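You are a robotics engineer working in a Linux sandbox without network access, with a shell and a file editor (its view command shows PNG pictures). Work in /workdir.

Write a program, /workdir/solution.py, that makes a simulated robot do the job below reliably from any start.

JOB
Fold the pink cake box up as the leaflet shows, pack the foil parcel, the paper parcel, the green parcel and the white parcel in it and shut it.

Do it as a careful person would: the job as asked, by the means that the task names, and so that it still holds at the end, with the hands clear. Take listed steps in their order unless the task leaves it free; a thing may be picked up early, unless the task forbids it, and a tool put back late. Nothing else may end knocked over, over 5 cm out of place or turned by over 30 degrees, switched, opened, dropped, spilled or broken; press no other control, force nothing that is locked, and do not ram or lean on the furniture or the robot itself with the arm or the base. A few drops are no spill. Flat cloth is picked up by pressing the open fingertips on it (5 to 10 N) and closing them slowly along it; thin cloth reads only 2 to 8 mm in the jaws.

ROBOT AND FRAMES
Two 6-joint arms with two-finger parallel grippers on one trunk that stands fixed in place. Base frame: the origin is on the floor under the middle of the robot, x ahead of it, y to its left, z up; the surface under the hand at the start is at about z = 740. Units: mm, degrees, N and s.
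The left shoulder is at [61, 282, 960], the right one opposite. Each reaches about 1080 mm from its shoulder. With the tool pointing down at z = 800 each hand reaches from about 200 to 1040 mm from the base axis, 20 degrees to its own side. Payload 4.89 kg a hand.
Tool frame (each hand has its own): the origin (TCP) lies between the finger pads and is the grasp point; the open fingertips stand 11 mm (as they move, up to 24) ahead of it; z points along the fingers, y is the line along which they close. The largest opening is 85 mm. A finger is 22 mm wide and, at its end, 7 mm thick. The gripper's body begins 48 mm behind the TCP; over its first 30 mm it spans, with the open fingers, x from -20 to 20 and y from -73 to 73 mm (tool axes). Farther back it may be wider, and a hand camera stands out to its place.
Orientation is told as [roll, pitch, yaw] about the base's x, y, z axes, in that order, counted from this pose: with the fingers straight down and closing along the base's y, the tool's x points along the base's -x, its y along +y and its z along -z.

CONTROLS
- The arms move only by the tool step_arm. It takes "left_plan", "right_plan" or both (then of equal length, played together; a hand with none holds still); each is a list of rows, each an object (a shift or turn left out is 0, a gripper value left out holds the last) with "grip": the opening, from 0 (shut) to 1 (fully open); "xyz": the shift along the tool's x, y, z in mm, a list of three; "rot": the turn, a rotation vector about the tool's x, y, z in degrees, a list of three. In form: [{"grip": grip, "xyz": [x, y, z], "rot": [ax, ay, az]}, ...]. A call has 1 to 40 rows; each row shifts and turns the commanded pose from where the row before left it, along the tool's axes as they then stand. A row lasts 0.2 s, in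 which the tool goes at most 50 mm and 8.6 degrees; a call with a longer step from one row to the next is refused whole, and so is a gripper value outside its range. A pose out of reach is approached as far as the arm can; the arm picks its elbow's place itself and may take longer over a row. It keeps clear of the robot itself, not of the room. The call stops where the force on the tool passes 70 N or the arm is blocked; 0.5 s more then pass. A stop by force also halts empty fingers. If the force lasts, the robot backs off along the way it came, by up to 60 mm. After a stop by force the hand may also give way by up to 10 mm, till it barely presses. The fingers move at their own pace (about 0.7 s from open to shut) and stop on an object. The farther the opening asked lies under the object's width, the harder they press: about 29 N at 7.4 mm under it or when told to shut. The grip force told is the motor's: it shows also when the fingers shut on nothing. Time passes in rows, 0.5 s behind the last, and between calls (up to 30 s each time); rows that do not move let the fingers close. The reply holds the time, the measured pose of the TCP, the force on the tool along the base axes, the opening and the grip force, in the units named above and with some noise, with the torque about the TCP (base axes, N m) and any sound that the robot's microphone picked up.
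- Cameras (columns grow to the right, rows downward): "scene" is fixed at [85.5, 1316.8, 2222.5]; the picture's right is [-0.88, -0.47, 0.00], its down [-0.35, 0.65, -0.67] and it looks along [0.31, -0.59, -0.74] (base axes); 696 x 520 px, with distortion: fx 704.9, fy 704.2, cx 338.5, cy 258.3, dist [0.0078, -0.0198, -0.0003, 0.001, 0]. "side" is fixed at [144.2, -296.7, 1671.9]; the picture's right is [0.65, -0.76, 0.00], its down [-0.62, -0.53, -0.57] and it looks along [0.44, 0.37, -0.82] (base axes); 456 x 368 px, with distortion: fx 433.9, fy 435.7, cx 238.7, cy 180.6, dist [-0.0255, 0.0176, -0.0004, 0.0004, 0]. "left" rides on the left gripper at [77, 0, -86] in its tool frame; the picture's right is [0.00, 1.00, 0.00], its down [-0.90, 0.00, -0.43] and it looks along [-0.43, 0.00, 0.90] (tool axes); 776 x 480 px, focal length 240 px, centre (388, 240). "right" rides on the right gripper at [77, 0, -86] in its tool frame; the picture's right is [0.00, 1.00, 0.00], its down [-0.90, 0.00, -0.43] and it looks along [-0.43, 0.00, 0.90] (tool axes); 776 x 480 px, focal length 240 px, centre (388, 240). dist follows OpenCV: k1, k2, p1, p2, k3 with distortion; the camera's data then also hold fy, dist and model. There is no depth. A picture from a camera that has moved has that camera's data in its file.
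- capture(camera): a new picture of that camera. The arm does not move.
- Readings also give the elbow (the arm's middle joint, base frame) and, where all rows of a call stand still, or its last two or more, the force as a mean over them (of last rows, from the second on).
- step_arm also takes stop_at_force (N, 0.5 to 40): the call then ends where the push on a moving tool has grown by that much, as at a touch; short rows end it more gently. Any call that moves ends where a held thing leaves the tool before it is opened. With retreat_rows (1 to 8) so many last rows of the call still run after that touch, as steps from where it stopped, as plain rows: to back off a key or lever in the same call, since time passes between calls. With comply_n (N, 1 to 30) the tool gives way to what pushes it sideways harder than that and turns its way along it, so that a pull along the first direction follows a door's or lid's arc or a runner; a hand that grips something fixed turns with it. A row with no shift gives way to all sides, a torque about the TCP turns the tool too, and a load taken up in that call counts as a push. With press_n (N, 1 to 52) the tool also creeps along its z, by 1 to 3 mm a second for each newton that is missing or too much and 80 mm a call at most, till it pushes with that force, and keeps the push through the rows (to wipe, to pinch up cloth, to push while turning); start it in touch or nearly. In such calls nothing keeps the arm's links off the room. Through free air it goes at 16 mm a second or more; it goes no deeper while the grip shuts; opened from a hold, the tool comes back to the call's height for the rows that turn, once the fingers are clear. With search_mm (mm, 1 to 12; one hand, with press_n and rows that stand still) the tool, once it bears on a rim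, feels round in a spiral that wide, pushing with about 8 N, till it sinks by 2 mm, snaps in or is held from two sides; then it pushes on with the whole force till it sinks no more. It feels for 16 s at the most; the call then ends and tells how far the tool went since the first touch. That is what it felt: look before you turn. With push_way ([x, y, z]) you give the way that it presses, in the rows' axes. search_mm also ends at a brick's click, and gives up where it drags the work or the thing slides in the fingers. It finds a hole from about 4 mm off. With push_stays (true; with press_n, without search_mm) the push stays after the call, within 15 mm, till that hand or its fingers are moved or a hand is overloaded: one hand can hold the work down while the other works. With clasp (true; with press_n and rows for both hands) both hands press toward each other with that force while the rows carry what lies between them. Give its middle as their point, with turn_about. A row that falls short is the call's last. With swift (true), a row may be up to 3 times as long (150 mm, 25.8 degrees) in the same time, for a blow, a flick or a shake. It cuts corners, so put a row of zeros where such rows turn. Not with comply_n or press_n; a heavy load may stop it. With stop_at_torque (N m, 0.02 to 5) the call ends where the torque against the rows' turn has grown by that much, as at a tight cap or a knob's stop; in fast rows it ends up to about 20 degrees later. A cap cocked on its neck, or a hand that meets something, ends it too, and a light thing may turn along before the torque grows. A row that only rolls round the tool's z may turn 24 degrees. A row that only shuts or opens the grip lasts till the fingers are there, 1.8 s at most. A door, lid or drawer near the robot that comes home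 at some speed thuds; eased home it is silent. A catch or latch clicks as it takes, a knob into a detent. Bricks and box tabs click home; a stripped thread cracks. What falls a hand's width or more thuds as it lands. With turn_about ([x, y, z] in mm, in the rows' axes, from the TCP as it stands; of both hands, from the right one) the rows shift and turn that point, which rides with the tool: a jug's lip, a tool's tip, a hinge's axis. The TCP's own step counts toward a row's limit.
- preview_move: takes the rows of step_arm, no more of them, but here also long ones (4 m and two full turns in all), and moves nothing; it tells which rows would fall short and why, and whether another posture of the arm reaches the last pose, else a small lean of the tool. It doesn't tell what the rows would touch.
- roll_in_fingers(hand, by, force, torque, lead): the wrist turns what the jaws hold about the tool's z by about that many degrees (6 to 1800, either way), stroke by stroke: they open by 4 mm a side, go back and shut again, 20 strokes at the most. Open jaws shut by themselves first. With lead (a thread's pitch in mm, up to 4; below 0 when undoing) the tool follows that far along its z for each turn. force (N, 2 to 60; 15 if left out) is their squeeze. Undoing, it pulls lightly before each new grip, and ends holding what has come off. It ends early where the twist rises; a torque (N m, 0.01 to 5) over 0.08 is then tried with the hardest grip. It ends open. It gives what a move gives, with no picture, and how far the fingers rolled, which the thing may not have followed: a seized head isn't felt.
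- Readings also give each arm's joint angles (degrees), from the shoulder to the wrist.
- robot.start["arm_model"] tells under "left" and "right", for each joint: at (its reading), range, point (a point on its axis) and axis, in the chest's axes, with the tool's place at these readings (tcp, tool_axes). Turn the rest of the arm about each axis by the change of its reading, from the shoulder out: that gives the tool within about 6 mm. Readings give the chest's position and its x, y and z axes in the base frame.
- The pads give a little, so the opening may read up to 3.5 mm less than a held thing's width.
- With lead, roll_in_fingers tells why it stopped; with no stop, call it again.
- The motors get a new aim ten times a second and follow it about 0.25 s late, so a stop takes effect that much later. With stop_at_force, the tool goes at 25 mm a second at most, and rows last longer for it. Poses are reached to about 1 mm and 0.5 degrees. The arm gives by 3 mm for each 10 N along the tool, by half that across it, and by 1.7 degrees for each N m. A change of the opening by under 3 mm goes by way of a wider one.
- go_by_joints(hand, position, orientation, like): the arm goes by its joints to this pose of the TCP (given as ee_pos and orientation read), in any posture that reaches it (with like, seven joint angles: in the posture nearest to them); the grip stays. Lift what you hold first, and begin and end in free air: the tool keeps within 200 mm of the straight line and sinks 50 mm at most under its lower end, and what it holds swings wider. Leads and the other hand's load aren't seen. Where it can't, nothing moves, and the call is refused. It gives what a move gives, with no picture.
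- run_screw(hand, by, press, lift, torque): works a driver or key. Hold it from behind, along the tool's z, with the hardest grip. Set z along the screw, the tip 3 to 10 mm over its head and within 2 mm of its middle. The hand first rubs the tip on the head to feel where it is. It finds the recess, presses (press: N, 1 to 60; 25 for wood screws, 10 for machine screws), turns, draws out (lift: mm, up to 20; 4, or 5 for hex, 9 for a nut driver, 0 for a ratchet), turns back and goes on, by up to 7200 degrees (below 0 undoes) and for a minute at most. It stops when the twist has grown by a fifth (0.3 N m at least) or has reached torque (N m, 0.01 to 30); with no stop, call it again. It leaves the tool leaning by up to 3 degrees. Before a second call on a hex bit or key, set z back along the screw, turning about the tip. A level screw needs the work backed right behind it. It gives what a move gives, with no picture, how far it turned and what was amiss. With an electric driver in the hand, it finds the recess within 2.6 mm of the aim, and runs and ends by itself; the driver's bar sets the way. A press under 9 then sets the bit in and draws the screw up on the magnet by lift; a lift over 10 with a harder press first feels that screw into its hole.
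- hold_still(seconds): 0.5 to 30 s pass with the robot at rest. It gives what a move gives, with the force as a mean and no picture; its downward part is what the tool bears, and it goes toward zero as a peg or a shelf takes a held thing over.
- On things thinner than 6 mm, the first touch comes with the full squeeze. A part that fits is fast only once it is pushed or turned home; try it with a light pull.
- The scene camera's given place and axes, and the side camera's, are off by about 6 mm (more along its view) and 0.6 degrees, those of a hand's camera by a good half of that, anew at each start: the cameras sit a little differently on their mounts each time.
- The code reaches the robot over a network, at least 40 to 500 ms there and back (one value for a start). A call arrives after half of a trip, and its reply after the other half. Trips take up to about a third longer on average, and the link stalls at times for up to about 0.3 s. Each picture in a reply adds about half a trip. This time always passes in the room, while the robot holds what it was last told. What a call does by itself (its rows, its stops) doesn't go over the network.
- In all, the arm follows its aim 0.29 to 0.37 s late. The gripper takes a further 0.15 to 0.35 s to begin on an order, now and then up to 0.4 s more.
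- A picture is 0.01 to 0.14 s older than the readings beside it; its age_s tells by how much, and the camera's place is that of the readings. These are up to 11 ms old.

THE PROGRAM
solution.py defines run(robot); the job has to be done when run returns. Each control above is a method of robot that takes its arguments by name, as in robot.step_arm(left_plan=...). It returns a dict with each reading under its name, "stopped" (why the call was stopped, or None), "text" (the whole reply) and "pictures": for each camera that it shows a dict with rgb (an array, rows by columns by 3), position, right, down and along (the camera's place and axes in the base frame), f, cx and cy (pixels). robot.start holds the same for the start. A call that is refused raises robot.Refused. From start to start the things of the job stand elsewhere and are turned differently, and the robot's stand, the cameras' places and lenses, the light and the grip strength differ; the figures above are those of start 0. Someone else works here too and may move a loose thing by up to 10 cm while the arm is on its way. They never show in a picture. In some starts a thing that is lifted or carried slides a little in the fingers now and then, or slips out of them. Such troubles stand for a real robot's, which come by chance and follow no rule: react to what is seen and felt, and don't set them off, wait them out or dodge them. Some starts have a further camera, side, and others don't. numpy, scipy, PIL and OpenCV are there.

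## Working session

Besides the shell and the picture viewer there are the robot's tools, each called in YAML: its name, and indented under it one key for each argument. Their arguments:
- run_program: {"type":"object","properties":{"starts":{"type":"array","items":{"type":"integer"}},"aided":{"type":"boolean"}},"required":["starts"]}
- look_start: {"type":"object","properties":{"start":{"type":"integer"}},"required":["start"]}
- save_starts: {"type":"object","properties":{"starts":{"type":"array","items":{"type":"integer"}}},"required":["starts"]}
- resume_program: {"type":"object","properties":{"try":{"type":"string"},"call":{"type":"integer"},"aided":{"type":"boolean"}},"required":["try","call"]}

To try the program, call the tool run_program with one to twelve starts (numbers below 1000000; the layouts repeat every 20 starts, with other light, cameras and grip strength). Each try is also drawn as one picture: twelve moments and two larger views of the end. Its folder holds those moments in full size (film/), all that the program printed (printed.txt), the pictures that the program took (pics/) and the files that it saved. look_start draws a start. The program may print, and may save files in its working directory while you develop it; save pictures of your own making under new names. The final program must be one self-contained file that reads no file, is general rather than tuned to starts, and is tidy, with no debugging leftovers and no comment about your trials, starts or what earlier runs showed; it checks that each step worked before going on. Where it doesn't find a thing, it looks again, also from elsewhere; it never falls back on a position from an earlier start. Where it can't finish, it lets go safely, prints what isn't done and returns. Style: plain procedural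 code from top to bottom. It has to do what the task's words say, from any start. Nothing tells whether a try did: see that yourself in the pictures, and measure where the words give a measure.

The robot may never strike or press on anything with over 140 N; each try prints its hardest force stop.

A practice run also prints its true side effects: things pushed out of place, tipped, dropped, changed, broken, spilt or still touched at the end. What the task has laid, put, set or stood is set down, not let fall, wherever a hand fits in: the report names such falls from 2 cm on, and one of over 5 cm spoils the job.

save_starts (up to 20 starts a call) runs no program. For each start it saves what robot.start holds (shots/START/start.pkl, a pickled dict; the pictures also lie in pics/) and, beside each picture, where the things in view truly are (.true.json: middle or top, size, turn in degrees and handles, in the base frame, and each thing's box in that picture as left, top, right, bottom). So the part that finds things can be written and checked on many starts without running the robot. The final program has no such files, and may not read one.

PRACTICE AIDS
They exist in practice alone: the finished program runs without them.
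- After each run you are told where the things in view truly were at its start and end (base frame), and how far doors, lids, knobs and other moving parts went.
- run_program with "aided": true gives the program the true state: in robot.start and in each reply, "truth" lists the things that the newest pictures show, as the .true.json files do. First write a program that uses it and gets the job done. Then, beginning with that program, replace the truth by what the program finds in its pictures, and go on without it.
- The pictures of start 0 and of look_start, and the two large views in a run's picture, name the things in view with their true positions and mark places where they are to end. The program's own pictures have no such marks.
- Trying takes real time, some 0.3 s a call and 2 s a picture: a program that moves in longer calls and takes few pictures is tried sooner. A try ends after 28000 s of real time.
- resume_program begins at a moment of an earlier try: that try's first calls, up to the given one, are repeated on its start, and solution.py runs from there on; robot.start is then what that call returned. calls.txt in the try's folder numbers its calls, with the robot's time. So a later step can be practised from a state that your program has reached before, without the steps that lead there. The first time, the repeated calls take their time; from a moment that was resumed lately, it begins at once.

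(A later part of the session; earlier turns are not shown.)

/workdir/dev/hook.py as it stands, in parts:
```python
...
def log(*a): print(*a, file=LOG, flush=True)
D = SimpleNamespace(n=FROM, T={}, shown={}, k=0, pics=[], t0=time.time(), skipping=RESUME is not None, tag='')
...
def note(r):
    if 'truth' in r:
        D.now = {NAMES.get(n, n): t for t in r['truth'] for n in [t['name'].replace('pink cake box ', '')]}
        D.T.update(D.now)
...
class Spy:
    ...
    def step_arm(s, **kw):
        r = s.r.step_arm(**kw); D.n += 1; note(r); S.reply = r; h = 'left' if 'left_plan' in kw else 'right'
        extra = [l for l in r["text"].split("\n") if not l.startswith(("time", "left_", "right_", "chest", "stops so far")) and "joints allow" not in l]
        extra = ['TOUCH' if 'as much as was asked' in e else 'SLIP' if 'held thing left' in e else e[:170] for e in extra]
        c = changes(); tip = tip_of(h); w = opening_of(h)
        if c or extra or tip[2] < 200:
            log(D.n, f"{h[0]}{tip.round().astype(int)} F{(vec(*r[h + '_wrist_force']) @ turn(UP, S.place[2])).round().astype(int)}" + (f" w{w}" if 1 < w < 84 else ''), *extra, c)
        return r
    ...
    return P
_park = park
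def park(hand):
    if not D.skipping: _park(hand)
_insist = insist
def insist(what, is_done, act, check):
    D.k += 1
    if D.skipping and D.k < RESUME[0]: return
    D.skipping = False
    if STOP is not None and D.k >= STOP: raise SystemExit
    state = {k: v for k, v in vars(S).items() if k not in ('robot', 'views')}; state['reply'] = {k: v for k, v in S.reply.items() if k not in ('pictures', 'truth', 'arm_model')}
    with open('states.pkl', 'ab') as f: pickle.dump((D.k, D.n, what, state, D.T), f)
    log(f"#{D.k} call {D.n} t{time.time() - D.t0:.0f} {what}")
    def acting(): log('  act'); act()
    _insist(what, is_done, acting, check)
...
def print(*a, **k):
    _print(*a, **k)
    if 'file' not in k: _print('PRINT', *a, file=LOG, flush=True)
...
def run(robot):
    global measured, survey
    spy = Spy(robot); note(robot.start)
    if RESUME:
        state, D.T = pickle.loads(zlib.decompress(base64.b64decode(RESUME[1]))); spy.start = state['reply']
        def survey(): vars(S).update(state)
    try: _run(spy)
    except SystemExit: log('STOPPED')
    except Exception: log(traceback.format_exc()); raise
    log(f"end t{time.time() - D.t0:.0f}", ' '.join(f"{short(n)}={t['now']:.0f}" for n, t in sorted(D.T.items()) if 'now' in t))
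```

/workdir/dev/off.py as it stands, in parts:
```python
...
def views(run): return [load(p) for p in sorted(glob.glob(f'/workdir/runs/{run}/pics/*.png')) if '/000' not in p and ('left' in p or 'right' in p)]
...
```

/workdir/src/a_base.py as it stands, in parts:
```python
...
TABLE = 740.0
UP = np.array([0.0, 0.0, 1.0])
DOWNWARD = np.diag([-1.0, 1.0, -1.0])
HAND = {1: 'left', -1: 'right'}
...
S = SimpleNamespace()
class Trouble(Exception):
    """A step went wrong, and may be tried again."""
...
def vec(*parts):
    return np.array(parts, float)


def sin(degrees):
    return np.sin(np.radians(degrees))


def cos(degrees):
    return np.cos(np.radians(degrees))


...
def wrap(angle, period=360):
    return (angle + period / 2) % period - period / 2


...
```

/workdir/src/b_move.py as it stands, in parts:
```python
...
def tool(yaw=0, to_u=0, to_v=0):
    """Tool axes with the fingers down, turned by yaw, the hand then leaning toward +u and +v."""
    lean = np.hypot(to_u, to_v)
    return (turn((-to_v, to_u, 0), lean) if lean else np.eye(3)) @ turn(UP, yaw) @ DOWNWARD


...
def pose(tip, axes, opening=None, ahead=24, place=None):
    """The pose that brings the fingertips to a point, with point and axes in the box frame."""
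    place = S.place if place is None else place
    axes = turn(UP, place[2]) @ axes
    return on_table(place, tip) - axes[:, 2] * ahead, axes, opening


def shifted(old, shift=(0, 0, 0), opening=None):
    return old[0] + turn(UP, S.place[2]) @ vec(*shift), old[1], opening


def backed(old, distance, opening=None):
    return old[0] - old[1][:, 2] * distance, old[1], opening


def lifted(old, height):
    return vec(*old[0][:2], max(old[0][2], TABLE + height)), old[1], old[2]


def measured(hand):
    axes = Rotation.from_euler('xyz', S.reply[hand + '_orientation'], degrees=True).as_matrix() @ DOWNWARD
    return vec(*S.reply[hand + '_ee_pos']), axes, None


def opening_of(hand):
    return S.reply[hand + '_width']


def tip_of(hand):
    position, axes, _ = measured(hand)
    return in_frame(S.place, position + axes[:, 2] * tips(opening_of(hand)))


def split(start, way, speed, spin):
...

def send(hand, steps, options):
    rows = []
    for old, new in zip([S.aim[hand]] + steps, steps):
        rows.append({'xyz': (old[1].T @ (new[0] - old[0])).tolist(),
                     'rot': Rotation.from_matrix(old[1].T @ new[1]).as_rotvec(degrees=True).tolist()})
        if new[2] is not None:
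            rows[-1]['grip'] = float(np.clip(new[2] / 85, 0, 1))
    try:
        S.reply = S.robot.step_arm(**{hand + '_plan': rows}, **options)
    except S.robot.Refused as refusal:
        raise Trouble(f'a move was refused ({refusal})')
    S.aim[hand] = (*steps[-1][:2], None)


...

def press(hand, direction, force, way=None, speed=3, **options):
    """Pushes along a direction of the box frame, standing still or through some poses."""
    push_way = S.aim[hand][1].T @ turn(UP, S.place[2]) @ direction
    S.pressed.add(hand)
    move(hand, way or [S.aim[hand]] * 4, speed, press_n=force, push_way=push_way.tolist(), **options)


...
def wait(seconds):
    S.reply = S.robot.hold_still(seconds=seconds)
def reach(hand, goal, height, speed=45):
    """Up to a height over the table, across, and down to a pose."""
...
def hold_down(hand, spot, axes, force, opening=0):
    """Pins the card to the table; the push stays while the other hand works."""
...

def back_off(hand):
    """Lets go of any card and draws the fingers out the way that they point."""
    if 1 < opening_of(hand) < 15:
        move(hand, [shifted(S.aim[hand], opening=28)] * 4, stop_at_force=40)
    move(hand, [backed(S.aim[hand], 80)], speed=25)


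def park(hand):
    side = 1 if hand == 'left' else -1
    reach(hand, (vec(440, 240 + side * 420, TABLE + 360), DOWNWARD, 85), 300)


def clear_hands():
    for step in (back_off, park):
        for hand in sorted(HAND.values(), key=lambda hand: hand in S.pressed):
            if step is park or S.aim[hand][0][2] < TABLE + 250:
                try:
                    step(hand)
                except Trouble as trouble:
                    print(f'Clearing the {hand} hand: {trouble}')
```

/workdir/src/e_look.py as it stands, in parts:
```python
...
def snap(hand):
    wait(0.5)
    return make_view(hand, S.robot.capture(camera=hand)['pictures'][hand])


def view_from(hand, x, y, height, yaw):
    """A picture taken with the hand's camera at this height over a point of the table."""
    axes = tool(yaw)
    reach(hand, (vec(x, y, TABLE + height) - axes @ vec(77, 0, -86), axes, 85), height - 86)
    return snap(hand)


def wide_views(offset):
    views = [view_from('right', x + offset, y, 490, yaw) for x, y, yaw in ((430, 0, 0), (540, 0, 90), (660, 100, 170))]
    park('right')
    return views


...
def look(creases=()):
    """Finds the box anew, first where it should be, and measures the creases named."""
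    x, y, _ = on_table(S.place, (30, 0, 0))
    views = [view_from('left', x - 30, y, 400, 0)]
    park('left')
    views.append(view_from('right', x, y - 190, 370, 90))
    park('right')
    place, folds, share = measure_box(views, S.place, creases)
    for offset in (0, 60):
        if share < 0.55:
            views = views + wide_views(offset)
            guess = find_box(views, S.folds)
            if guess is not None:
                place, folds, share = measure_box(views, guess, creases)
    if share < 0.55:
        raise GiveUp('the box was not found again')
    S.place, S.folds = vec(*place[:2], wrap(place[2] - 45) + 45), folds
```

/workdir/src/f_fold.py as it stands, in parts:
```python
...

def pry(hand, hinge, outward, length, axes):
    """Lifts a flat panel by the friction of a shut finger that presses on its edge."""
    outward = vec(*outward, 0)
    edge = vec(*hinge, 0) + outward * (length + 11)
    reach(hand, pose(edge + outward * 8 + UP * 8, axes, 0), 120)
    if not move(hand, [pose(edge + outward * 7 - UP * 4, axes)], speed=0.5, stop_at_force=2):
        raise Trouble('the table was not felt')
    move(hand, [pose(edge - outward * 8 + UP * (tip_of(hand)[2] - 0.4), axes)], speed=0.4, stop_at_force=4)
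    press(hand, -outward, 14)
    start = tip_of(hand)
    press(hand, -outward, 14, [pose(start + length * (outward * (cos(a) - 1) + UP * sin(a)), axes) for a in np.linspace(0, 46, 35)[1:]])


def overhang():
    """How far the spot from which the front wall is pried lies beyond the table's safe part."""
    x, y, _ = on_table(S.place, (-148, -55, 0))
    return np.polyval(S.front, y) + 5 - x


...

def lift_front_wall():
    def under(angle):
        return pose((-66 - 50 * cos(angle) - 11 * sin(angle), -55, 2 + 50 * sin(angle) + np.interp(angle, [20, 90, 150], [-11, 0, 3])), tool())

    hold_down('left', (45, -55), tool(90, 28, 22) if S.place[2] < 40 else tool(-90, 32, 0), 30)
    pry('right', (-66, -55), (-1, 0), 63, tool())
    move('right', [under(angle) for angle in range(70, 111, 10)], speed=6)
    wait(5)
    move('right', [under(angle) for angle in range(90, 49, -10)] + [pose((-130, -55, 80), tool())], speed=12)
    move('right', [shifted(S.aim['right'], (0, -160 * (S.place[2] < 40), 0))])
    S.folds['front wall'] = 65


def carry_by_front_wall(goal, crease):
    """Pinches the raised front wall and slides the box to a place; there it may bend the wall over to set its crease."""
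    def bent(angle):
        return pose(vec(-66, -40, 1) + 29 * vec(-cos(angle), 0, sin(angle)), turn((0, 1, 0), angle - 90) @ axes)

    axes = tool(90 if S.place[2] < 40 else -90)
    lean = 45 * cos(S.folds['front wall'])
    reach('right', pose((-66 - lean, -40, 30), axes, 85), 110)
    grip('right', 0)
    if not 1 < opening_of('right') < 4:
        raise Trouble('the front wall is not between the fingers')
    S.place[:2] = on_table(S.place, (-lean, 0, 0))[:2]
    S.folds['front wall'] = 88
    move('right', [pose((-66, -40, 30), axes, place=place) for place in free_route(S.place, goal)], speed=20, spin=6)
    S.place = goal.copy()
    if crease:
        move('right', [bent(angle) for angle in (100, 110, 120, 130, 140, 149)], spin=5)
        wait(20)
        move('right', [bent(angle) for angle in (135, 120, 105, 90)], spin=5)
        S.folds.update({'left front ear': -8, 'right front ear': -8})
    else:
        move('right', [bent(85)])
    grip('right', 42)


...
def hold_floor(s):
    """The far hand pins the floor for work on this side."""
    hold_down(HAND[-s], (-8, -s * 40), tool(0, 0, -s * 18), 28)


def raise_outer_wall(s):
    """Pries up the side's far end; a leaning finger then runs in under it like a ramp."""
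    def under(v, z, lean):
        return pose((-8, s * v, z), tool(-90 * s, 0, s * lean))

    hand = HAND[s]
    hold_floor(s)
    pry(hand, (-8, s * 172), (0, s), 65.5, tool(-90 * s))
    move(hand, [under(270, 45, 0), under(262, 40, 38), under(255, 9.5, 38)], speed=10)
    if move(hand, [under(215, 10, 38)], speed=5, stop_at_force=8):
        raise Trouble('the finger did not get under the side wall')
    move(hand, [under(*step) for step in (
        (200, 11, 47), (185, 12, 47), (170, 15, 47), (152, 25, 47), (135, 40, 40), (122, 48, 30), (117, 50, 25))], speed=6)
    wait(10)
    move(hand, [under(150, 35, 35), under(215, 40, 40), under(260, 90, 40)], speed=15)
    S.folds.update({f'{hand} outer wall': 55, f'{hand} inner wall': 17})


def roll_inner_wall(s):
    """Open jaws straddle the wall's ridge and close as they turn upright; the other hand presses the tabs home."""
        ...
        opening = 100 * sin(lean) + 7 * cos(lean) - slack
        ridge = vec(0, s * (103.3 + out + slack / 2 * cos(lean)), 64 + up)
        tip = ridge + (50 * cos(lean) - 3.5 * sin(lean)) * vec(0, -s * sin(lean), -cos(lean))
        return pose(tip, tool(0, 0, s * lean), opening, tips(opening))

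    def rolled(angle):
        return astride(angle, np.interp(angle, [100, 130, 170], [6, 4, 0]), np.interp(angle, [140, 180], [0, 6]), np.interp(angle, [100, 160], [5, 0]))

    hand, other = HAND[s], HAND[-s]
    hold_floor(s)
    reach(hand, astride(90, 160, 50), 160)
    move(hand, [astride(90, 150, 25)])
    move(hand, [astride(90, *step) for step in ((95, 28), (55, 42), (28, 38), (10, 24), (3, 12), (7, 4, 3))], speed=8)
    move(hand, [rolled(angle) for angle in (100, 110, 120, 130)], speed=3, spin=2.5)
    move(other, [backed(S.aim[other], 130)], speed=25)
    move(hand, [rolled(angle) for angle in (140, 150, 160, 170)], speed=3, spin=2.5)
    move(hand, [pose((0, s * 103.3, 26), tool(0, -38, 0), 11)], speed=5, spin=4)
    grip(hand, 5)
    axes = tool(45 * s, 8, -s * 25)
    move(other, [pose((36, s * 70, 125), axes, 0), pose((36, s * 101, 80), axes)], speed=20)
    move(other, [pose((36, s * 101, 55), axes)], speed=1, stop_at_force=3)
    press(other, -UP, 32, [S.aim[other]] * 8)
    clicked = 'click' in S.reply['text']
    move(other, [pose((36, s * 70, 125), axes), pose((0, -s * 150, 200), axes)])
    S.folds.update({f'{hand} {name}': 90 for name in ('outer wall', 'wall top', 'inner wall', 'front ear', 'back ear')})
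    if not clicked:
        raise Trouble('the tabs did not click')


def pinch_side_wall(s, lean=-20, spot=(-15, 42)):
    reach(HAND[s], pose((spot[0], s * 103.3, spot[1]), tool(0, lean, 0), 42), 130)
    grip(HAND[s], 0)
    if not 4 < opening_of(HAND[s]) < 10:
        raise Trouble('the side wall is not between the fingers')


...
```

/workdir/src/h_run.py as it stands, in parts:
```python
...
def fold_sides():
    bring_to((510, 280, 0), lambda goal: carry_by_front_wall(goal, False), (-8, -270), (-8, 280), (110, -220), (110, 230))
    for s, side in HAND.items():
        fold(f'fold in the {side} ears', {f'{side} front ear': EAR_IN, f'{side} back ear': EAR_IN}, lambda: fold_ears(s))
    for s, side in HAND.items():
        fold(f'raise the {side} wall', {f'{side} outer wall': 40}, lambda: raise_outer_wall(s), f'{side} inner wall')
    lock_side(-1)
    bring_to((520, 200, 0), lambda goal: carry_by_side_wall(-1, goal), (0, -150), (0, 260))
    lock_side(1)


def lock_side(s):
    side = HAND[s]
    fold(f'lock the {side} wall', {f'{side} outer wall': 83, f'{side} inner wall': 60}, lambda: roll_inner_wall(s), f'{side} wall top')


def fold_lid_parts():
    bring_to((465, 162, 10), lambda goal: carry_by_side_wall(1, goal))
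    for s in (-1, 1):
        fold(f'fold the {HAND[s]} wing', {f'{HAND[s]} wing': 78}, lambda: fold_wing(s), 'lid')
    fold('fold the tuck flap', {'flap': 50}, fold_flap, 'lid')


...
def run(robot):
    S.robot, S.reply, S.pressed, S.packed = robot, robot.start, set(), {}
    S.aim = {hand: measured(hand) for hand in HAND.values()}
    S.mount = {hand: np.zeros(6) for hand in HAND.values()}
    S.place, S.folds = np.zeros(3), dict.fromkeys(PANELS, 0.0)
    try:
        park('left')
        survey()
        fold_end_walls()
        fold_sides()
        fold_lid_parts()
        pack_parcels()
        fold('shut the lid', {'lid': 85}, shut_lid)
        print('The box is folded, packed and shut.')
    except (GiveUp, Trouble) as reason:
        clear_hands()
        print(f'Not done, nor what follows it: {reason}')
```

```bash
cd /workdir; cat runs/*/log.txt | grep -oE "(stopped in row|[Rr]ow [0-9]+ |out of reach|refused|heard)[^=]{0,170}" | sed -E 's/[0-9]+(\.[0-9]+)?/N/g; s/ [A-Z]{2,4}$//' | cut -c1-190 | sort | uniq -c | sort -rn | head -24; cat dev/mock2.py | head -70
```

```text
     52 stopped in row N (right hand): the held thing left the tool; the commanded pose is now the measured one
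     10 stopped in row N (right hand): the force on the tool passed its limit at N N (the readings are from after the stop); the commanded pose is now the measured one
      7 stopped in row N (left hand): the force on the tool passed its limit at N N (the readings are from after the stop); the commanded pose is now the measured one
      5 stopped in row N (left hand): the held thing left the tool; the commanded pose is now the measured one
      3 stopped in row N (right hand): the force on the tool passed its limit at N N (the readings are from after the stop); the commanded pose is now the measured one  boxN,N,N -N tN
      3 out of reach, approached as far as the arm can: row N (row N: the arm would meet the other arm; short by N mm and N degrees)
      3 heard: click, click
      2 stopped in row N (left hand): the force on the tool passed its limit at N N (the readings are from after the stop); the commanded pose is now the mea
      1 stopped in row N (right hand): the held thing left the tool; the commanded pose is now the measured one 
      1 stopped in row N (right hand): the force on the tool passed its limit at N N (the readings are from after the stop); the commanded pose is now the measured one 
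      1 stopped in row N (right hand): the force on the tool changed by as much as was asked; the commanded pose now lies on the row's line, as far along as the tool got stopped in row N (righ
      1 stopped in row N (left hand): the force on the tool changed by as much as was asked; the commanded pose now lies on the row's line, as far along as the tool got stopped in row N (lef
      1 stopped in row N (left hand): the arm was blocked (arm near the other arm); the commanded pose is now the measured one
      1 out of reach, approached as far as the arm can: row N (row N: the arm would meet the robot's body; short by N mm and N degrees)
      1 out of reach, approached as far as the arm can: row N (row N: the arm would meet the other arm; short by N mm and N degrees) stopped in row N (right hand): the arm was blocked (
"""kinematic dry run of the final program, with made-up perception"""
import sys,os,glob; sys.path.insert(0,'/workdir/dev')
import numpy as np, mock, world, kin
for f in sorted(glob.glob('/workdir/src/*.py')): exec(compile(open(f).read(),f,'exec'))
np.set_printoptions(precision=0,suppress=True,linewidth=200)
LAY={0:(616,230,-9),1:(466,247,55),2:(435,213,-25),3:(491,273,7),4:(575,193,-23),5:(451,199,-1),6:(550,264,16),7:(567,245,99),8:(494,174,2),9:(479,164,-30),10:(551,243,125),11:(482,299,-13),12:(512,260,-31),13:(422,107,-34),14:(470,261,-18),15:(450,220,-21),16:(555,188,102),17:(409,170,-16),18:(545,197,90),19:(557,260,-26)}
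class M(mock.Mock):
    def step_arm(s,**kw):
        import io,contextlib
        b=io.StringIO()
        with contextlib.redirect_stdout(b): r=super().step_arm(**kw)
        fr=[f for f in __import__('inspect').stack() if '/src/' in f.filename and 'b_move' not in f.filename][0]
        if b.getvalue(): print('  ',WHAT[0],'|',fr.function,fr.lineno,b.getvalue().split(' ',2)[2].strip())
        if kw.get('stop_at_force',9)<4.5 and fr.function not in('pack','spread_pair','nudge_green'): r.update(stopped='x',text='as much as was asked')
        if fr.function=='roll_inner_wall' and 'press_n' in kw: r['text']='click'
        for h in('left','right'):
            if h+'_plan' in kw and kw[h+'_plan'][-1].get('grip') is not None:
                w={'carry_by_front_wall':2,'pinch_side_wall':6.8,'pack':35}.get(fr.function,0); s.r[h+'_width']=r[h+'_width']=max(w,r[h+'_width']) if r[h+'_width']<w else r[h+'_width']
        return r
WHAT=['']
def snap(hand): return None
def survey():
    wide_views(0); x,y,_=on_table(LAY[N],(70,0,0)); view_from('left',x-110,y,470,0); view_from('left',min(x,560),y+110,450,-90); park('left')
    S.place=vec(*LAY[N]); S.front=(0,{17:274,12:326,3:326}.get(N,230))
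    m=np.zeros(CELLS.shape[:2],np.uint8); P=lambda p:np.round((np.asarray(p)[:,::-1]-[-400,160])/4).astype(np.int32)
    cv2.fillPoly(m,[P(world.tray(N)[2])],1); l=np.reshape(mock.LEAF[N],(2,2)); e=unit(l[1]-l[0]); n=vec(e[1],-e[0])*200
    cv2.fillPoly(m,[P([l[0],l[1],l[1]+n,l[0]+n])],1); m=cv2.dilate(m,np.ones((7,7),np.uint8)); S.room=4*cv2.distanceTransform(1-m,cv2.DIST_L2,5)
def measure_box(views,place,creases): return S.place,S.folds,1
def to_plane(*a): return np.zeros((1,3))
def find_parcels(view,middle,span):
    T=world.truth(N)
    if span==110:
        P={k:SimpleNamespace(place=np.r_[on_table(S.place,(4,v,0))[:2],0]) for k,v in IN.items()}; return P
    return {k:SimpleNamespace(place=vec(*T[k+' parcel']['centre'][:2],T[k+' parcel']['yaw']),size=LYING) for k in SEATS}
_insist=insist
def insist(what,is_done,act,check):
    WHAT[0]=what
    def acting():
        act()
        if what.startswith('pack'): k=what.split()[2]; IN[k]=SEATS[k]
        if act is spread_pair: IN.update(foil=74,paper=-74)
        if act is nudge_green: IN.update(green=37)
    _insist(what,is_done,acting,check)
_fr=free_route
def free_route(a,b):
    r=_fr(a,b); P=footprint(); print('   route',a,'->',b,'mid',r[12],'crowd',np.array([crowding(p,P) for p in r[::4]])); return r
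for N in map(int,sys.argv[1:]):
    print('layout',N); IN={}; run(M(N))
```

```bash
cd /workdir; cp -r src dev/src_040; python3 - <<'EOF'
import re
def sub(path, old, new):
    s = open(path).read(); assert s.count(old) == 1, (path, old[:50], s.count(old)); open(path, 'w').write(s.replace(old, new))
b = open('src/b_move.py').read()
i, j = b.index('def send('), b.index('def press(')
b = b[:i] + '''def rows_for(hand, steps):
    rows = []
    for old, new in zip([S.aim[hand]] + steps, steps):
        rows.append({'xyz': (old[1].T @ (new[0] - old[0])).tolist(),
                     'rot': Rotation.from_matrix(old[1].T @ new[1]).as_rotvec(degrees=True).tolist()})
        if new[2] is not None:
            rows[-1]['grip'] = float(np.clip(new[2] / 85, 0, 1))
    return rows


def send(steps, **options):
    """One call of step_arm. Keeps track of the commanded poses; tells why the call ended early, if it did."""
    try:
        S.reply = S.robot.step_arm(**{hand + '_plan': rows_for(hand, steps[hand]) for hand in steps}, **options)
    except S.robot.Refused as refusal:
        raise Trouble(f'a move was refused ({refusal})')
    text = S.reply['text']
    S.clicks += sum(line.count('click') for line in text.splitlines() if 'heard' in line)
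    stop = 'out of reach' if 'out of reach' in text else 'touch' if 'as much as was asked' in text else S.reply['stopped']
    for hand, way in steps.items():
        position, axes, _ = measured(hand)
        if stop == 'touch':
            position, axes, _ = min(split(S.aim[hand], way, 0.25, 8), key=lambda step: np.linalg.norm(step[0] - position))
        elif not stop:
            position, axes = position if 'press_n' in options else way[-1][0], way[-1][1]
        S.aim[hand] = position, axes, None
    return stop


def move(hand, way, speed=45, spin=8, carrying=False, **options):
    """Takes a hand through poses, by so many mm and degrees a row. Tells whether a touch ended it."""
    if hand in S.pressed and not options:
        # A press leaves the commanded pose deeper than the hand: read it anew, slowly and in free air.
        S.pressed.remove(hand)
        move(hand, way[:1] + [shifted(way[0], UP * rise) for rise in (0.5, 1, 1.5)], speed, spin)
        S.aim[hand], way = (measured(hand)[0], S.aim[hand][1], None), way[1:]
    steps = split(S.aim[hand], way, speed, spin)
    while steps:
        sent, steps = steps[:40], steps[40:]
        stop = send({hand: sent}, **options)
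        if stop == 'touch':
            return True
        if stop and 'held thing left' in S.reply['text'] and not carrying:
            row = int(re.search(r'stopped in row (\\d+)', S.reply['text'])[1])
            steps = split(S.aim[hand], sent[row - 1:] + steps, speed, spin)
        elif stop:
            raise Trouble(f'the {hand} hand was stopped: {stop}')
    return False


''' + b[j:]
i = b.index('def park(')
b = b[:i] + '''def travel(goals):
    """Both hands go high over the table to their poses, or to their resting places; at once if they can."""
    resting = {hand: (vec(440, 240 + s * 420, TABLE + 360), DOWNWARD, 85) for s, hand in HAND.items() if hand not in goals}
    goals = {**resting, **goals}
    ways = {hand: split(S.aim[hand], [lifted((*S.aim[hand][:2], None), 300), lifted(goal, 300), goal], 48, 8.4) for hand, goal in goals.items()}
    count = max(map(len, ways.values())) + 1
    for first in range(0, count, 40):
        if send({hand: (way + way[-1:] * count)[first:min(count, first + 40)] for hand, way in ways.items()}):
            for hand, goal in goals.items():
                reach(hand, goal, 300)
            return


def let_go():
    for hand in sorted(HAND.values(), key=lambda hand: hand in S.pressed):
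        if S.aim[hand][0][2] < TABLE + 110 or 1 < opening_of(hand) < 15 or hand in S.pressed:
            try:
                back_off(hand)
            except Trouble as trouble:
                print(f'While letting go: {trouble}')
'''
open('src/b_move.py', 'w').write(b)

sub('src/e_look.py', '''    wait(0.5)
    return make_view''', '''    return make_view''')
sub('src/e_look.py', "    reach(hand, (vec(x, y, TABLE + height) - axes @ vec(77, 0, -86), axes, 85), height - 86)\n", "    travel({hand: (vec(x, y, TABLE + height) - axes @ vec(77, 0, -86), axes, 85)})\n")
sub('src/e_look.py', '''    views = [view_from('right', x + offset, y, 490, yaw) for x, y, yaw in ((430, 0, 0), (540, 0, 90), (660, 100, 170))]
    park('right')
    return views
''', '''    return [view_from('right', x + offset, y, 490, yaw) for x, y, yaw in ((430, 0, 0), (540, 0, 90), (660, 100, 170))]
''')
sub('src/e_look.py', "        park('left')\n        place, _, mount", "        travel({})\n        place, _, mount")
sub('src/e_look.py', '''    views = [view_from('left', x - 30, y, 400, 0)]
    park('left')
    views.append(view_from('right', x, y - 190, 370, 90))
    park('right')
''', '''    views = [view_from('left', x - 30, y, 400, 0), view_from('right', x, y - 190, 370, 90)]
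''')
sub('src/e_look.py', "    S.place, S.folds = vec(*place[:2], wrap(place[2] - 45) + 45), folds\n", "    S.place, S.folds = vec(*place[:2], wrap(place[2] - 45) + 45), folds\n    move('right', [(vec(x, y - 400, TABLE + 300), tool(45), None)], 48, 8.4)\n")
EOF
grep -n "park\|clear_hands\|snap(" src/*.py
```

```text
src/e_look.py:5:def snap(hand):
src/e_look.py:13:    return snap(hand)
src/g_pack.py:92:                earlier, parcel = parcel, find_parcels(snap('right'), parcel.place, 120).get(name)
src/h_run.py:14:        clear_hands()
src/h_run.py:81:        park('left')
src/h_run.py:90:        clear_hands()
```

```bash
cd /workdir; cat > dev/ed.py <<'EOF'
def sub(path, old, new):
    path = '/workdir/' + path
    s = open(path).read(); assert s.count(old) == 1, (path, old[:60], s.count(old)); open(path, 'w').write(s.replace(old, new))
def between(path, a, b, new):
    path = '/workdir/' + path
    s = open(path).read(); i = s.index(a); j = s.index(b, i + 1) if b else len(s); open(path, 'w').write(s[:i] + new + s[j:])
EOF
python3 - <<'EOF'
import sys; sys.path.insert(0,'/workdir/dev')
from ed import *
between('src/b_move.py', 'def back_off(', None, '''def back_off(hand):
    """Lets go of any card and draws the fingers out the way that they point."""
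    if 1 < opening_of(hand) < 15:
        move(hand, [shifted(S.aim[hand], opening=28)] * 4, stop_at_force=40)
    move(hand, [backed(S.aim[hand], 80)], speed=25)


def let_go():
    for hand in sorted(HAND.values(), key=lambda hand: hand in S.pressed):
        if hand in S.pressed or 1 < opening_of(hand) < 15:
            try:
                back_off(hand)
            except Trouble as trouble:
                print(f'While letting go: {trouble}')


def travel(goals):
    """Both hands go high over the table to their poses, or else to their resting places; at once if they can."""
    def way(start, goal):
        clear = backed(start, 80 if start[0][2] < TABLE + 200 else 0)
        return split(start, [clear, lifted(clear, 300), lifted(goal, 300), goal], 48, 8.4)

    resting = {hand: (vec(440, 240 + s * 420, TABLE + 360), DOWNWARD, 85) for s, hand in HAND.items() if hand not in goals}
    goals = {**resting, **goals}
    ways = {hand: way(S.aim[hand], goal) for hand, goal in goals.items()}
    count = max(map(len, ways.values())) + 1
    for first in range(0, count, 40):
        if send({hand: (way + way[-1:] * count)[first:min(count, first + 40)] for hand, way in ways.items()}):
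            for hand, goal in goals.items():
                reach(hand, goal, 300)
            return
''')
sub('src/e_look.py', "    move('right', [(vec(x, y - 400, TABLE + 300), tool(45), None)], 48, 8.4)\n", "    travel({})\n")

between('src/f_fold.py', 'def pry(', 'def overhang', '''def pry(hand, hinge, outward, length, axes, top=46):
    """Lifts a panel by the friction of a shut finger that presses on its edge."""
    def swing(first, last):
        def rim(angle):
            return length * (outward * cos(angle) + UP * sin(angle))
        start = tip_of(hand)
        press(hand, -outward, 14, [pose(start + rim(angle) - rim(first), axes) for angle in np.arange(last, first, -1.4)[::-1]])
        return tip_of(hand) - start

    outward = vec(*outward, 0)
    edge = vec(*hinge, 0) + outward * (length + 11)
    reach(hand, pose(edge + outward * 8 + UP * 8, axes, 0), 120)
    if not move(hand, [pose(edge + outward * 7 - UP * 4, axes)], speed=0.7, stop_at_force=2):
        raise Trouble('the table was not felt')
    if not move(hand, [pose(edge - outward * 10 + UP * (tip_of(hand)[2] - 0.4), axes)], speed=0.6, stop_at_force=4):
        return
    press(hand, -outward, 14)
    # The slant of the first stroke tells how far up the panel stood already.
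    chord = swing(0, 22)
    angle = np.degrees(np.arctan2(-chord @ outward, chord[2])) + 11
    if angle < top - 5:
        chord += swing(angle, top)
    if -chord @ outward > 0.75 * length:
        raise Trouble('the finger lost the edge')


''')
between('src/f_fold.py', 'def lift_front_wall(', 'def carry_by_front_wall', '''def lift_front_wall():
    def at_edge(angle):
        return pose((-77 - 57 * cos(angle), -55, 1 + 57 * sin(angle)), tool())

    hold_down('left', (45, -55), tool(90, 28, 22) if S.place[2] < 40 else tool(-90, 32, 0), 30)
    pry('right', (-66, -55), (-1, 0), 63, tool())
    move('right', [at_edge(angle) for angle in range(55, 111, 5)], speed=5, stop_at_force=40)
    wait(5)
    move('right', [at_edge(angle) for angle in range(100, 69, -10)] + [pose((-110, -55, 75), tool())], speed=5, stop_at_force=40)
    move('right', [pose((-130, -55, 85), tool()), pose((-130, -55 - 160 * (S.place[2] < 40), 85), tool())])
    S.folds['front wall'] = 65


''')
sub('src/f_fold.py', "(-8, -s * 40), tool(0, 0, -s * 18), 28)", "(-4, -s * 24), tool(0, 0, -s * 18), 28)")
sub('src/f_fold.py', '''    pry(hand, (-8, s * 172), (0, s), 65.5, tool(-90 * s))
    move(hand, [under(270, 45, 0), under(262, 40, 38), under(255, 9.5, 38)], speed=10)
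''', '''    if S.folds[f'{hand} outer wall'] < 15:
        pry(hand, (-8, s * 172), (0, s), 65.5, tool(-90 * s), top=53)
        wait(2)
        move(hand, [under(270, 45, 0)], speed=10)
    else:
        reach(hand, pose((-8, s * 270, 45), tool(-90 * s), 0), 150)
    move(hand, [under(262, 40, 38), under(255, 9.5, 38)], speed=10)
''')
sub('src/f_fold.py', "f'{hand} inner wall': 17})", "f'{hand} inner wall': 22})")
between('src/f_fold.py', "    press(other, -UP, 32, [S.aim[other]] * 8)", 'def pinch_side_wall', '''    for force in (34, 43, 52):
        if S.clicks < clicks + 2:
            press(other, -UP, force, [S.aim[other]] * 8)
    if S.clicks > clicks:
        S.locked.add(s)
    S.folds.update({f'{hand} {name}': 90 for name in ('outer wall', 'wall top', 'inner wall', 'front ear', 'back ear')})
    move(other, [pose((36, s * 70, 125), axes), pose((0, -s * 150, 200), axes)])


''')
sub('src/f_fold.py', "    hand, other = HAND[s], HAND[-s]\n", "    hand, other, clicks = HAND[s], HAND[-s], S.clicks\n")
sub('src/h_run.py', '''        clear_hands()
        try:
            check()''', '''        let_go()
        try:
            check()''')
sub('src/h_run.py', "lambda: raise_outer_wall(s), f'{side} inner wall')", "lambda: raise_outer_wall(s))")
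between('src/h_run.py', 'def lock_side(', 'def fold_lid_parts', '''def lock_side(s):
    insist(f'lock the {HAND[s]} wall', lambda: s in S.locked, lambda: roll_inner_wall(s), lambda: look([f'{HAND[s]} outer wall']))


''')
sub('src/h_run.py', "    S.robot, S.reply, S.pressed, S.packed = robot, robot.start, set(), {}\n", "    S.robot, S.reply, S.pressed = robot, robot.start, set()\n    S.clicks, S.locked, S.packed = 0, set(), {}\n")
sub('src/h_run.py', "        park('left')\n", "")
sub('src/h_run.py', '''        clear_hands()
        print(f'Not done, nor what follows it: {reason}')''', '''        print(f'Not done, nor what follows it: {reason}')
        let_go()
        with contextlib.suppress(Trouble):
            travel({})''')
sub('src/a_base.py', "import re\n", "import contextlib\nimport re\n")

# hooks
between('dev/hook.py', '_park = park', '_insist = insist', '')
sub('dev/hook.py', "h = 'left' if 'left_plan' in kw else 'right'", "h = 'left' if 'left_plan' in kw else 'right'; both = 'left_plan' in kw and 'right_plan' in kw")
sub('dev/hook.py', "if c or extra or tip[2] < 200:", "if c or extra or tip[2] < 200 and not both:")
sub('dev/hook.py', "D.k += 1\n", "D.k += 1\n")
sub('dev/hook.py', '''    log(f"#{D.k} call {D.n} t{time.time() - D.t0:.0f} {what}")''', '''    off = [f"{np.linalg.norm(measured(h)[0] - S.aim[h][0]):.0f}mm{np.degrees(Rotation.from_matrix(measured(h)[1].T @ S.aim[h][1]).magnitude()):.1f}" for h in ('left', 'right')]
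    log(f"#{D.k} call {D.n} t{time.time() - D.t0:.0f} s{S.reply['time']:.0f} {what}", *off)''')
sub('dev/hook.py', "    spy = Spy(robot); note(robot.start)\n", "    spy = Spy(robot); note(robot.start); log('BEGIN', time.strftime('%H:%M:%S'))\n")
sub('dev/mock2.py', "r['text']='click'", "r['text']='heard: click, click'")
sub('dev/mock2.py', "park('left')", "travel({})")
EOF
cat dev/mock.py | head -60
```

```text
import sys, pickle, json, glob, os, numpy as np, runpy
from scipy.spatial.transform import Rotation as Rot
sys.path.insert(0,'/workdir/dev'); import kin
R0=np.diag([-1.,1,-1])
LEAF={0:(790,408,817,800),1:(765,387,670,790),2:(726,380,716,758),3:(744,457,712,800),4:(765,398,817,793),5:(800,300,705,705),6:(870,380,824,800),7:(772,390,670,790),8:(678,310,800,723),9:(782,268,635,670),10:(688,460,688,800),11:(850,398,800,800),12:(782,380,860,800),13:(726,300,691,723),14:(667,440,597,800),15:(688,408,618,800),16:(755,373,726,800),17:(688,352,670,716),18:(712,387,625,772),19:(810,345,842,772)}
def leafd(p,start):
    l=np.array(LEAF[start],float); e=l[2:]-l[:2]; e/=np.linalg.norm(e); d=p[:2]-l[:2]; a=d@e; b=d@[e[1],-e[0]]; z=p[2]-740
    return np.hypot(max(-a,0),max((0.5*z-b)*0.894,z-265,0)) if (a<0 or 0.5*z>b or z>265) else -1
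class Mock:
    class Refused(Exception): pass
    def __init__(s,start):
        s.no=start; s.start=pickle.load(open(f'/workdir/shots/{start}/start.pkl','rb')); T={}
        for f in glob.glob(f'/workdir/shots/{start}/pics/*.true.json'):
            for t in json.load(open(f))['things']: T[t['name']]=t
        b=T['pink cake box']; a=np.radians(b['yaw']+90); c=np.array(b['centre'])
        if os.environ.get('BOX'): x,y,a=map(float,os.environ['BOX'].split(',')); c=np.array([x,y,741]); a=np.radians(a)
        Bm=np.array([[np.cos(a),-np.sin(a),0],[np.sin(a),np.cos(a),0],[0,0,1]])
        PIV={'front wall':(-66,0),'back wall':(66,0),'left outer wall':(0,105.8),'right outer wall':(0,-105.8)}
        for n in ['front wall','back wall','lid','tuck flap']+[a+b for a in('left ','right ') for b in('front ear','back ear','outer wall','inner wall','wall top','lid wing')]:
            T['pink cake box '+n]=dict(name='pink cake box '+n,now=0 if n=='lid' else 80,pivot=list(c+Bm@[*PIV.get(n,(0,0)),0]),centre=list(c))
        s.start['truth']=list(T.values()); s.r={k:v for k,v in s.start.items() if k not in('pictures','arm_model')}; s.n=0
        s.P={h:(np.array(s.r[h+'_ee_pos']),Rot.from_euler('xyz',s.r[h+'_orientation'],degrees=True).as_matrix()@R0) for h in('left','right')}
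        s.q={h:np.array(s.r[h+'_joint angles'])[kin.IDX] for h in s.P}
    def out(s):
        s.n+=1
        for h,(p,R) in s.P.items():
            s.r[h+'_ee_pos']=list(p); s.r[h+'_orientation']=list(Rot.from_matrix(R@R0).as_euler('xyz',degrees=True)); s.r[h+'_joint angles']=list(np.insert(s.q[h],2,0))
        return dict(s.r,text='time: 0',stopped=None,pictures={})
    def step_arm(s,left_plan=None,right_plan=None,**kw):
        plans={h:p for h,p in(('left',left_plan),('right',right_plan)) if p}; n=len(list(plans.values())[0]); assert n<=40; W={}
        def warn(k,v,*m):
            if k not in W or v<W[k][0]: W[k]=(round(float(v)),*m)
        for i in range(n):
            for h,pl in plans.items():
                row=pl[i]; p,R=s.P[h]; d=np.array(row.get('xyz',[0,0,0.])); w=np.array(row.get('rot',[0,0,0.]))
                assert np.linalg.norm(d)<=50 and (np.linalg.norm(w)<=8.6 or np.linalg.norm(w[:2])<1e-3),(d,w)
                if kw.get('stop_at_force',9)<4.5 and i>n*0.45: continue
                s.P[h]=(p+R@d,R@Rot.from_rotvec(w,degrees=True).as_matrix())
                if 'grip' in row: assert 0<=row['grip']<=1; s.r[h+'_width']=85*row['grip']
                s.q[h],e,m=kin.ik(h,*s.P[h],s.q[h])
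                if e>1: warn(h+' reach',-e)
                if m.min()<4: warn(h+' joint',m.min(),int(m.argmin()))
                if abs(np.sin(np.radians(s.q[h][4])))<0.25: warn(h+' wrist-sing',s.q[h][4])
            if i%2==0 or i==n-1 or n<12:
                C={h:kin.capsules(h,s.q[h],s.r[h+'_width']) for h in s.P}
                g=kin.gap(C['left'],C['right'])
                if g[0]<28: warn("gap",*g)
                for h in plans:
                    g=kin.selfgap(C[h])
                    if g[0]<15: warn(h+' self',*g)
                    g=min((leafd(p,s.no)-c[2],k) for k,c in C[h].items() for p in np.linspace(c[0],c[1],5))
                    if g[0]<15: warn(h+' leaflet',*g)
                    g=kin.low(C[h])
                    if g[0]<5: warn(h+' low',*g)
        if W: print('call',s.n+1,W)
        return s.out()
    def hold_still(s,seconds): return s.out()
    def capture(s,camera): s.n+=1; return dict(pictures={camera:s.start['pictures'][camera]},truth=s.start['truth'])
    mock=True
if __name__=='__main__':
```

```bash
cd /workdir; python3 - <<'EOF'
import sys; sys.path.insert(0,'/workdir/dev')
from ed import *
sub('src/f_fold.py', "angle = np.degrees(np.arctan2(-chord @ outward, chord[2])) + 11", "angle = max(22, np.degrees(np.arctan2(-chord @ outward, chord[2])) + 7)")
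EOF
(python3 dev/mock2.py 0 1 2 3 4 5 6 7 8 9 > /tmp/m1.txt 2>&1 &  python3 dev/mock2.py 10 11 12 13 14 15 16 17 18 19 > /tmp/m2.txt 2>&1; wait); sleep 20; cat /tmp/m1.txt /tmp/m2.txt | grep -v "route\|folded, packed" | cut -c1-170 | head -90
```

```text
layout 0
   lock the left wall | view_from 12 {'left joint': (2, 2)}
layout 1
   lock the left wall | view_from 12 {'left joint': (2, 2)}
layout 2
   lift the front wall | pry 16 {'gap': (24, 'upper', 'w3')}
   lock the left wall | view_from 12 {'left joint': (2, 2)}
layout 3
   lock the left wall | view_from 12 {'left joint': (2, 2)}
layout 4
   lock the left wall | view_from 12 {'left joint': (2, 2)}
layout 5
   lock the left wall | view_from 12 {'left joint': (2, 2)}
layout 6
   lock the left wall | view_from 12 {'left joint': (2, 2)}
layout 7
   lock the left wall | view_from 12 {'left joint': (2, 2)}
layout 8
   lock the left wall | view_from 12 {'left joint': (2, 2)}
layout 9
   fold in the left ears | fold_ear 135 {'left leaflet': (10, 'cam')}
   lock the left wall | view_from 12 {'left joint': (2, 2)}
layout 10
   lock the left wall | view_from 12 {'left joint': (2, 2)}
layout 11
   lift the front wall | pry 16 {'gap': (26, 'upper', 'w2')}
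   lock the left wall | view_from 12 {'left joint': (2, 2)}
layout 12
   lift the front wall | pry 16 {'gap': (27, 'upper', 'w1')}
   lift the front wall | view_from 12 {'gap': (10, 'upper', 'cam')}
   lock the left wall | view_from 12 {'left joint': (2, 2)}
layout 13
   shut the lid | view_from 12 {'gap': (17, 'knuckle', 'knuckle')}
   lock the left wall | view_from 12 {'left joint': (2, 2)}
layout 14
   fold in the left ears | fold_ear 136 {'left leaflet': (13, 'cam')}
   lock the left wall | view_from 12 {'left joint': (2, 2)}
layout 15
   fold in the left ears | fold_ear 135 {'left leaflet': (9, 'cam')}
   fold in the left ears | fold_ear 136 {'left leaflet': (9, 'cam')}
   lock the left wall | view_from 12 {'left joint': (2, 2)}
layout 16
   lock the left wall | view_from 12 {'left joint': (2, 2)}
layout 17
   lock the left wall | view_from 12 {'left joint': (2, 2)}
layout 18
   lock the left wall | view_from 12 {'left joint': (2, 2)}
layout 19
   lock the left wall | view_from 12 {'left joint': (2, 2)}
```

```bash
cd /workdir; python3 - <<'EOF'
import sys; sys.path.insert(0,'/workdir/dev')
from ed import *
between('src/b_move.py', "    resting = {hand:", "    count = max", '''    resting = {hand: (vec(440, 240 + s * 420, TABLE + 360), DOWNWARD, 85) for s, hand in HAND.items() if hand not in goals}
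    ways = {hand: [S.aim[hand]] * 4 * (hand in goals) + way(S.aim[hand], goal) for hand, goal in {**resting, **goals}.items()}
''')
sub('src/b_move.py', "            for hand, goal in goals.items():\n                reach(hand, goal, 300)", "            for hand, way in ways.items():\n                reach(hand, way[-1], 300)")
sub('src/b_move.py', "    def way(start, goal):", "    def path(start, goal):")
sub('src/b_move.py', "+ way(S.aim[hand], goal)", "+ path(S.aim[hand], goal)")
EOF
(python3 dev/mock2.py 12 > /tmp/m1.txt 2>&1 &  python3 dev/mock2.py 13 > /tmp/m2.txt 2>&1; wait); sleep 3; cat /tmp/m1.txt /tmp/m2.txt | grep -v "route" | cut -c1-170; ./mk
```

```text
layout 12
   lift the front wall | pry 16 {'gap': (27, 'upper', 'w1')}
   lift the front wall | view_from 12 {'gap': (4, 'upper', 'cam')}
   lock the left wall | view_from 12 {'left joint': (2, 2)}
The box is folded, packed and shut.
layout 13
   lock the left wall | view_from 12 {'left joint': (2, 2)}
The box is folded, packed and shut.
```

```bash
cd /workdir; python3 - <<'EOF'
import sys; sys.path.insert(0,'/workdir/dev')
from ed import *
sub('src/f_fold.py', "    move('right', [pose((-130, -55, 85), tool()), pose((-130, -55 - 160 * (S.place[2] < 40), 85), tool())])\n",
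"    position, axes, _ = clear = pose((-130, -55, 85), tool())\n    move('right', [clear, (position + vec(20, -240, 20), axes, None)])\n")
EOF
(python3 dev/mock2.py 12 2 9 > /tmp/m1.txt 2>&1 &  python3 dev/mock2.py 11 13 10 > /tmp/m2.txt 2>&1; wait); sleep 3; cat /tmp/m1.txt /tmp/m2.txt | grep -v "route" | cut -c1-170; ./mk
```

```text
layout 12
   lift the front wall | pry 16 {'gap': (27, 'upper', 'w1')}
   lock the left wall | view_from 12 {'left joint': (2, 2)}
The box is folded, packed and shut.
layout 2
   lift the front wall | pry 16 {'gap': (24, 'upper', 'w3')}
   lock the left wall | view_from 12 {'left joint': (2, 2)}
The box is folded, packed and shut.
layout 9
   fold in the left ears | fold_ear 136 {'left leaflet': (10, 'cam')}
   lock the left wall | view_from 12 {'left joint': (2, 2)}
The box is folded, packed and shut.
layout 11
   lift the front wall | pry 16 {'gap': (26, 'upper', 'w2')}
   lock the left wall | view_from 12 {'left joint': (2, 2)}
The box is folded, packed and shut.
layout 13
   lock the left wall | view_from 12 {'left joint': (2, 2)}
The box is folded, packed and shut.
layout 10
   lock the right wall | view_from 12 {'gap': (25, 'upper', 'w3')}
   lock the left wall | view_from 12 {'left joint': (2, 2)}
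The box is folded, packed and shut.
```

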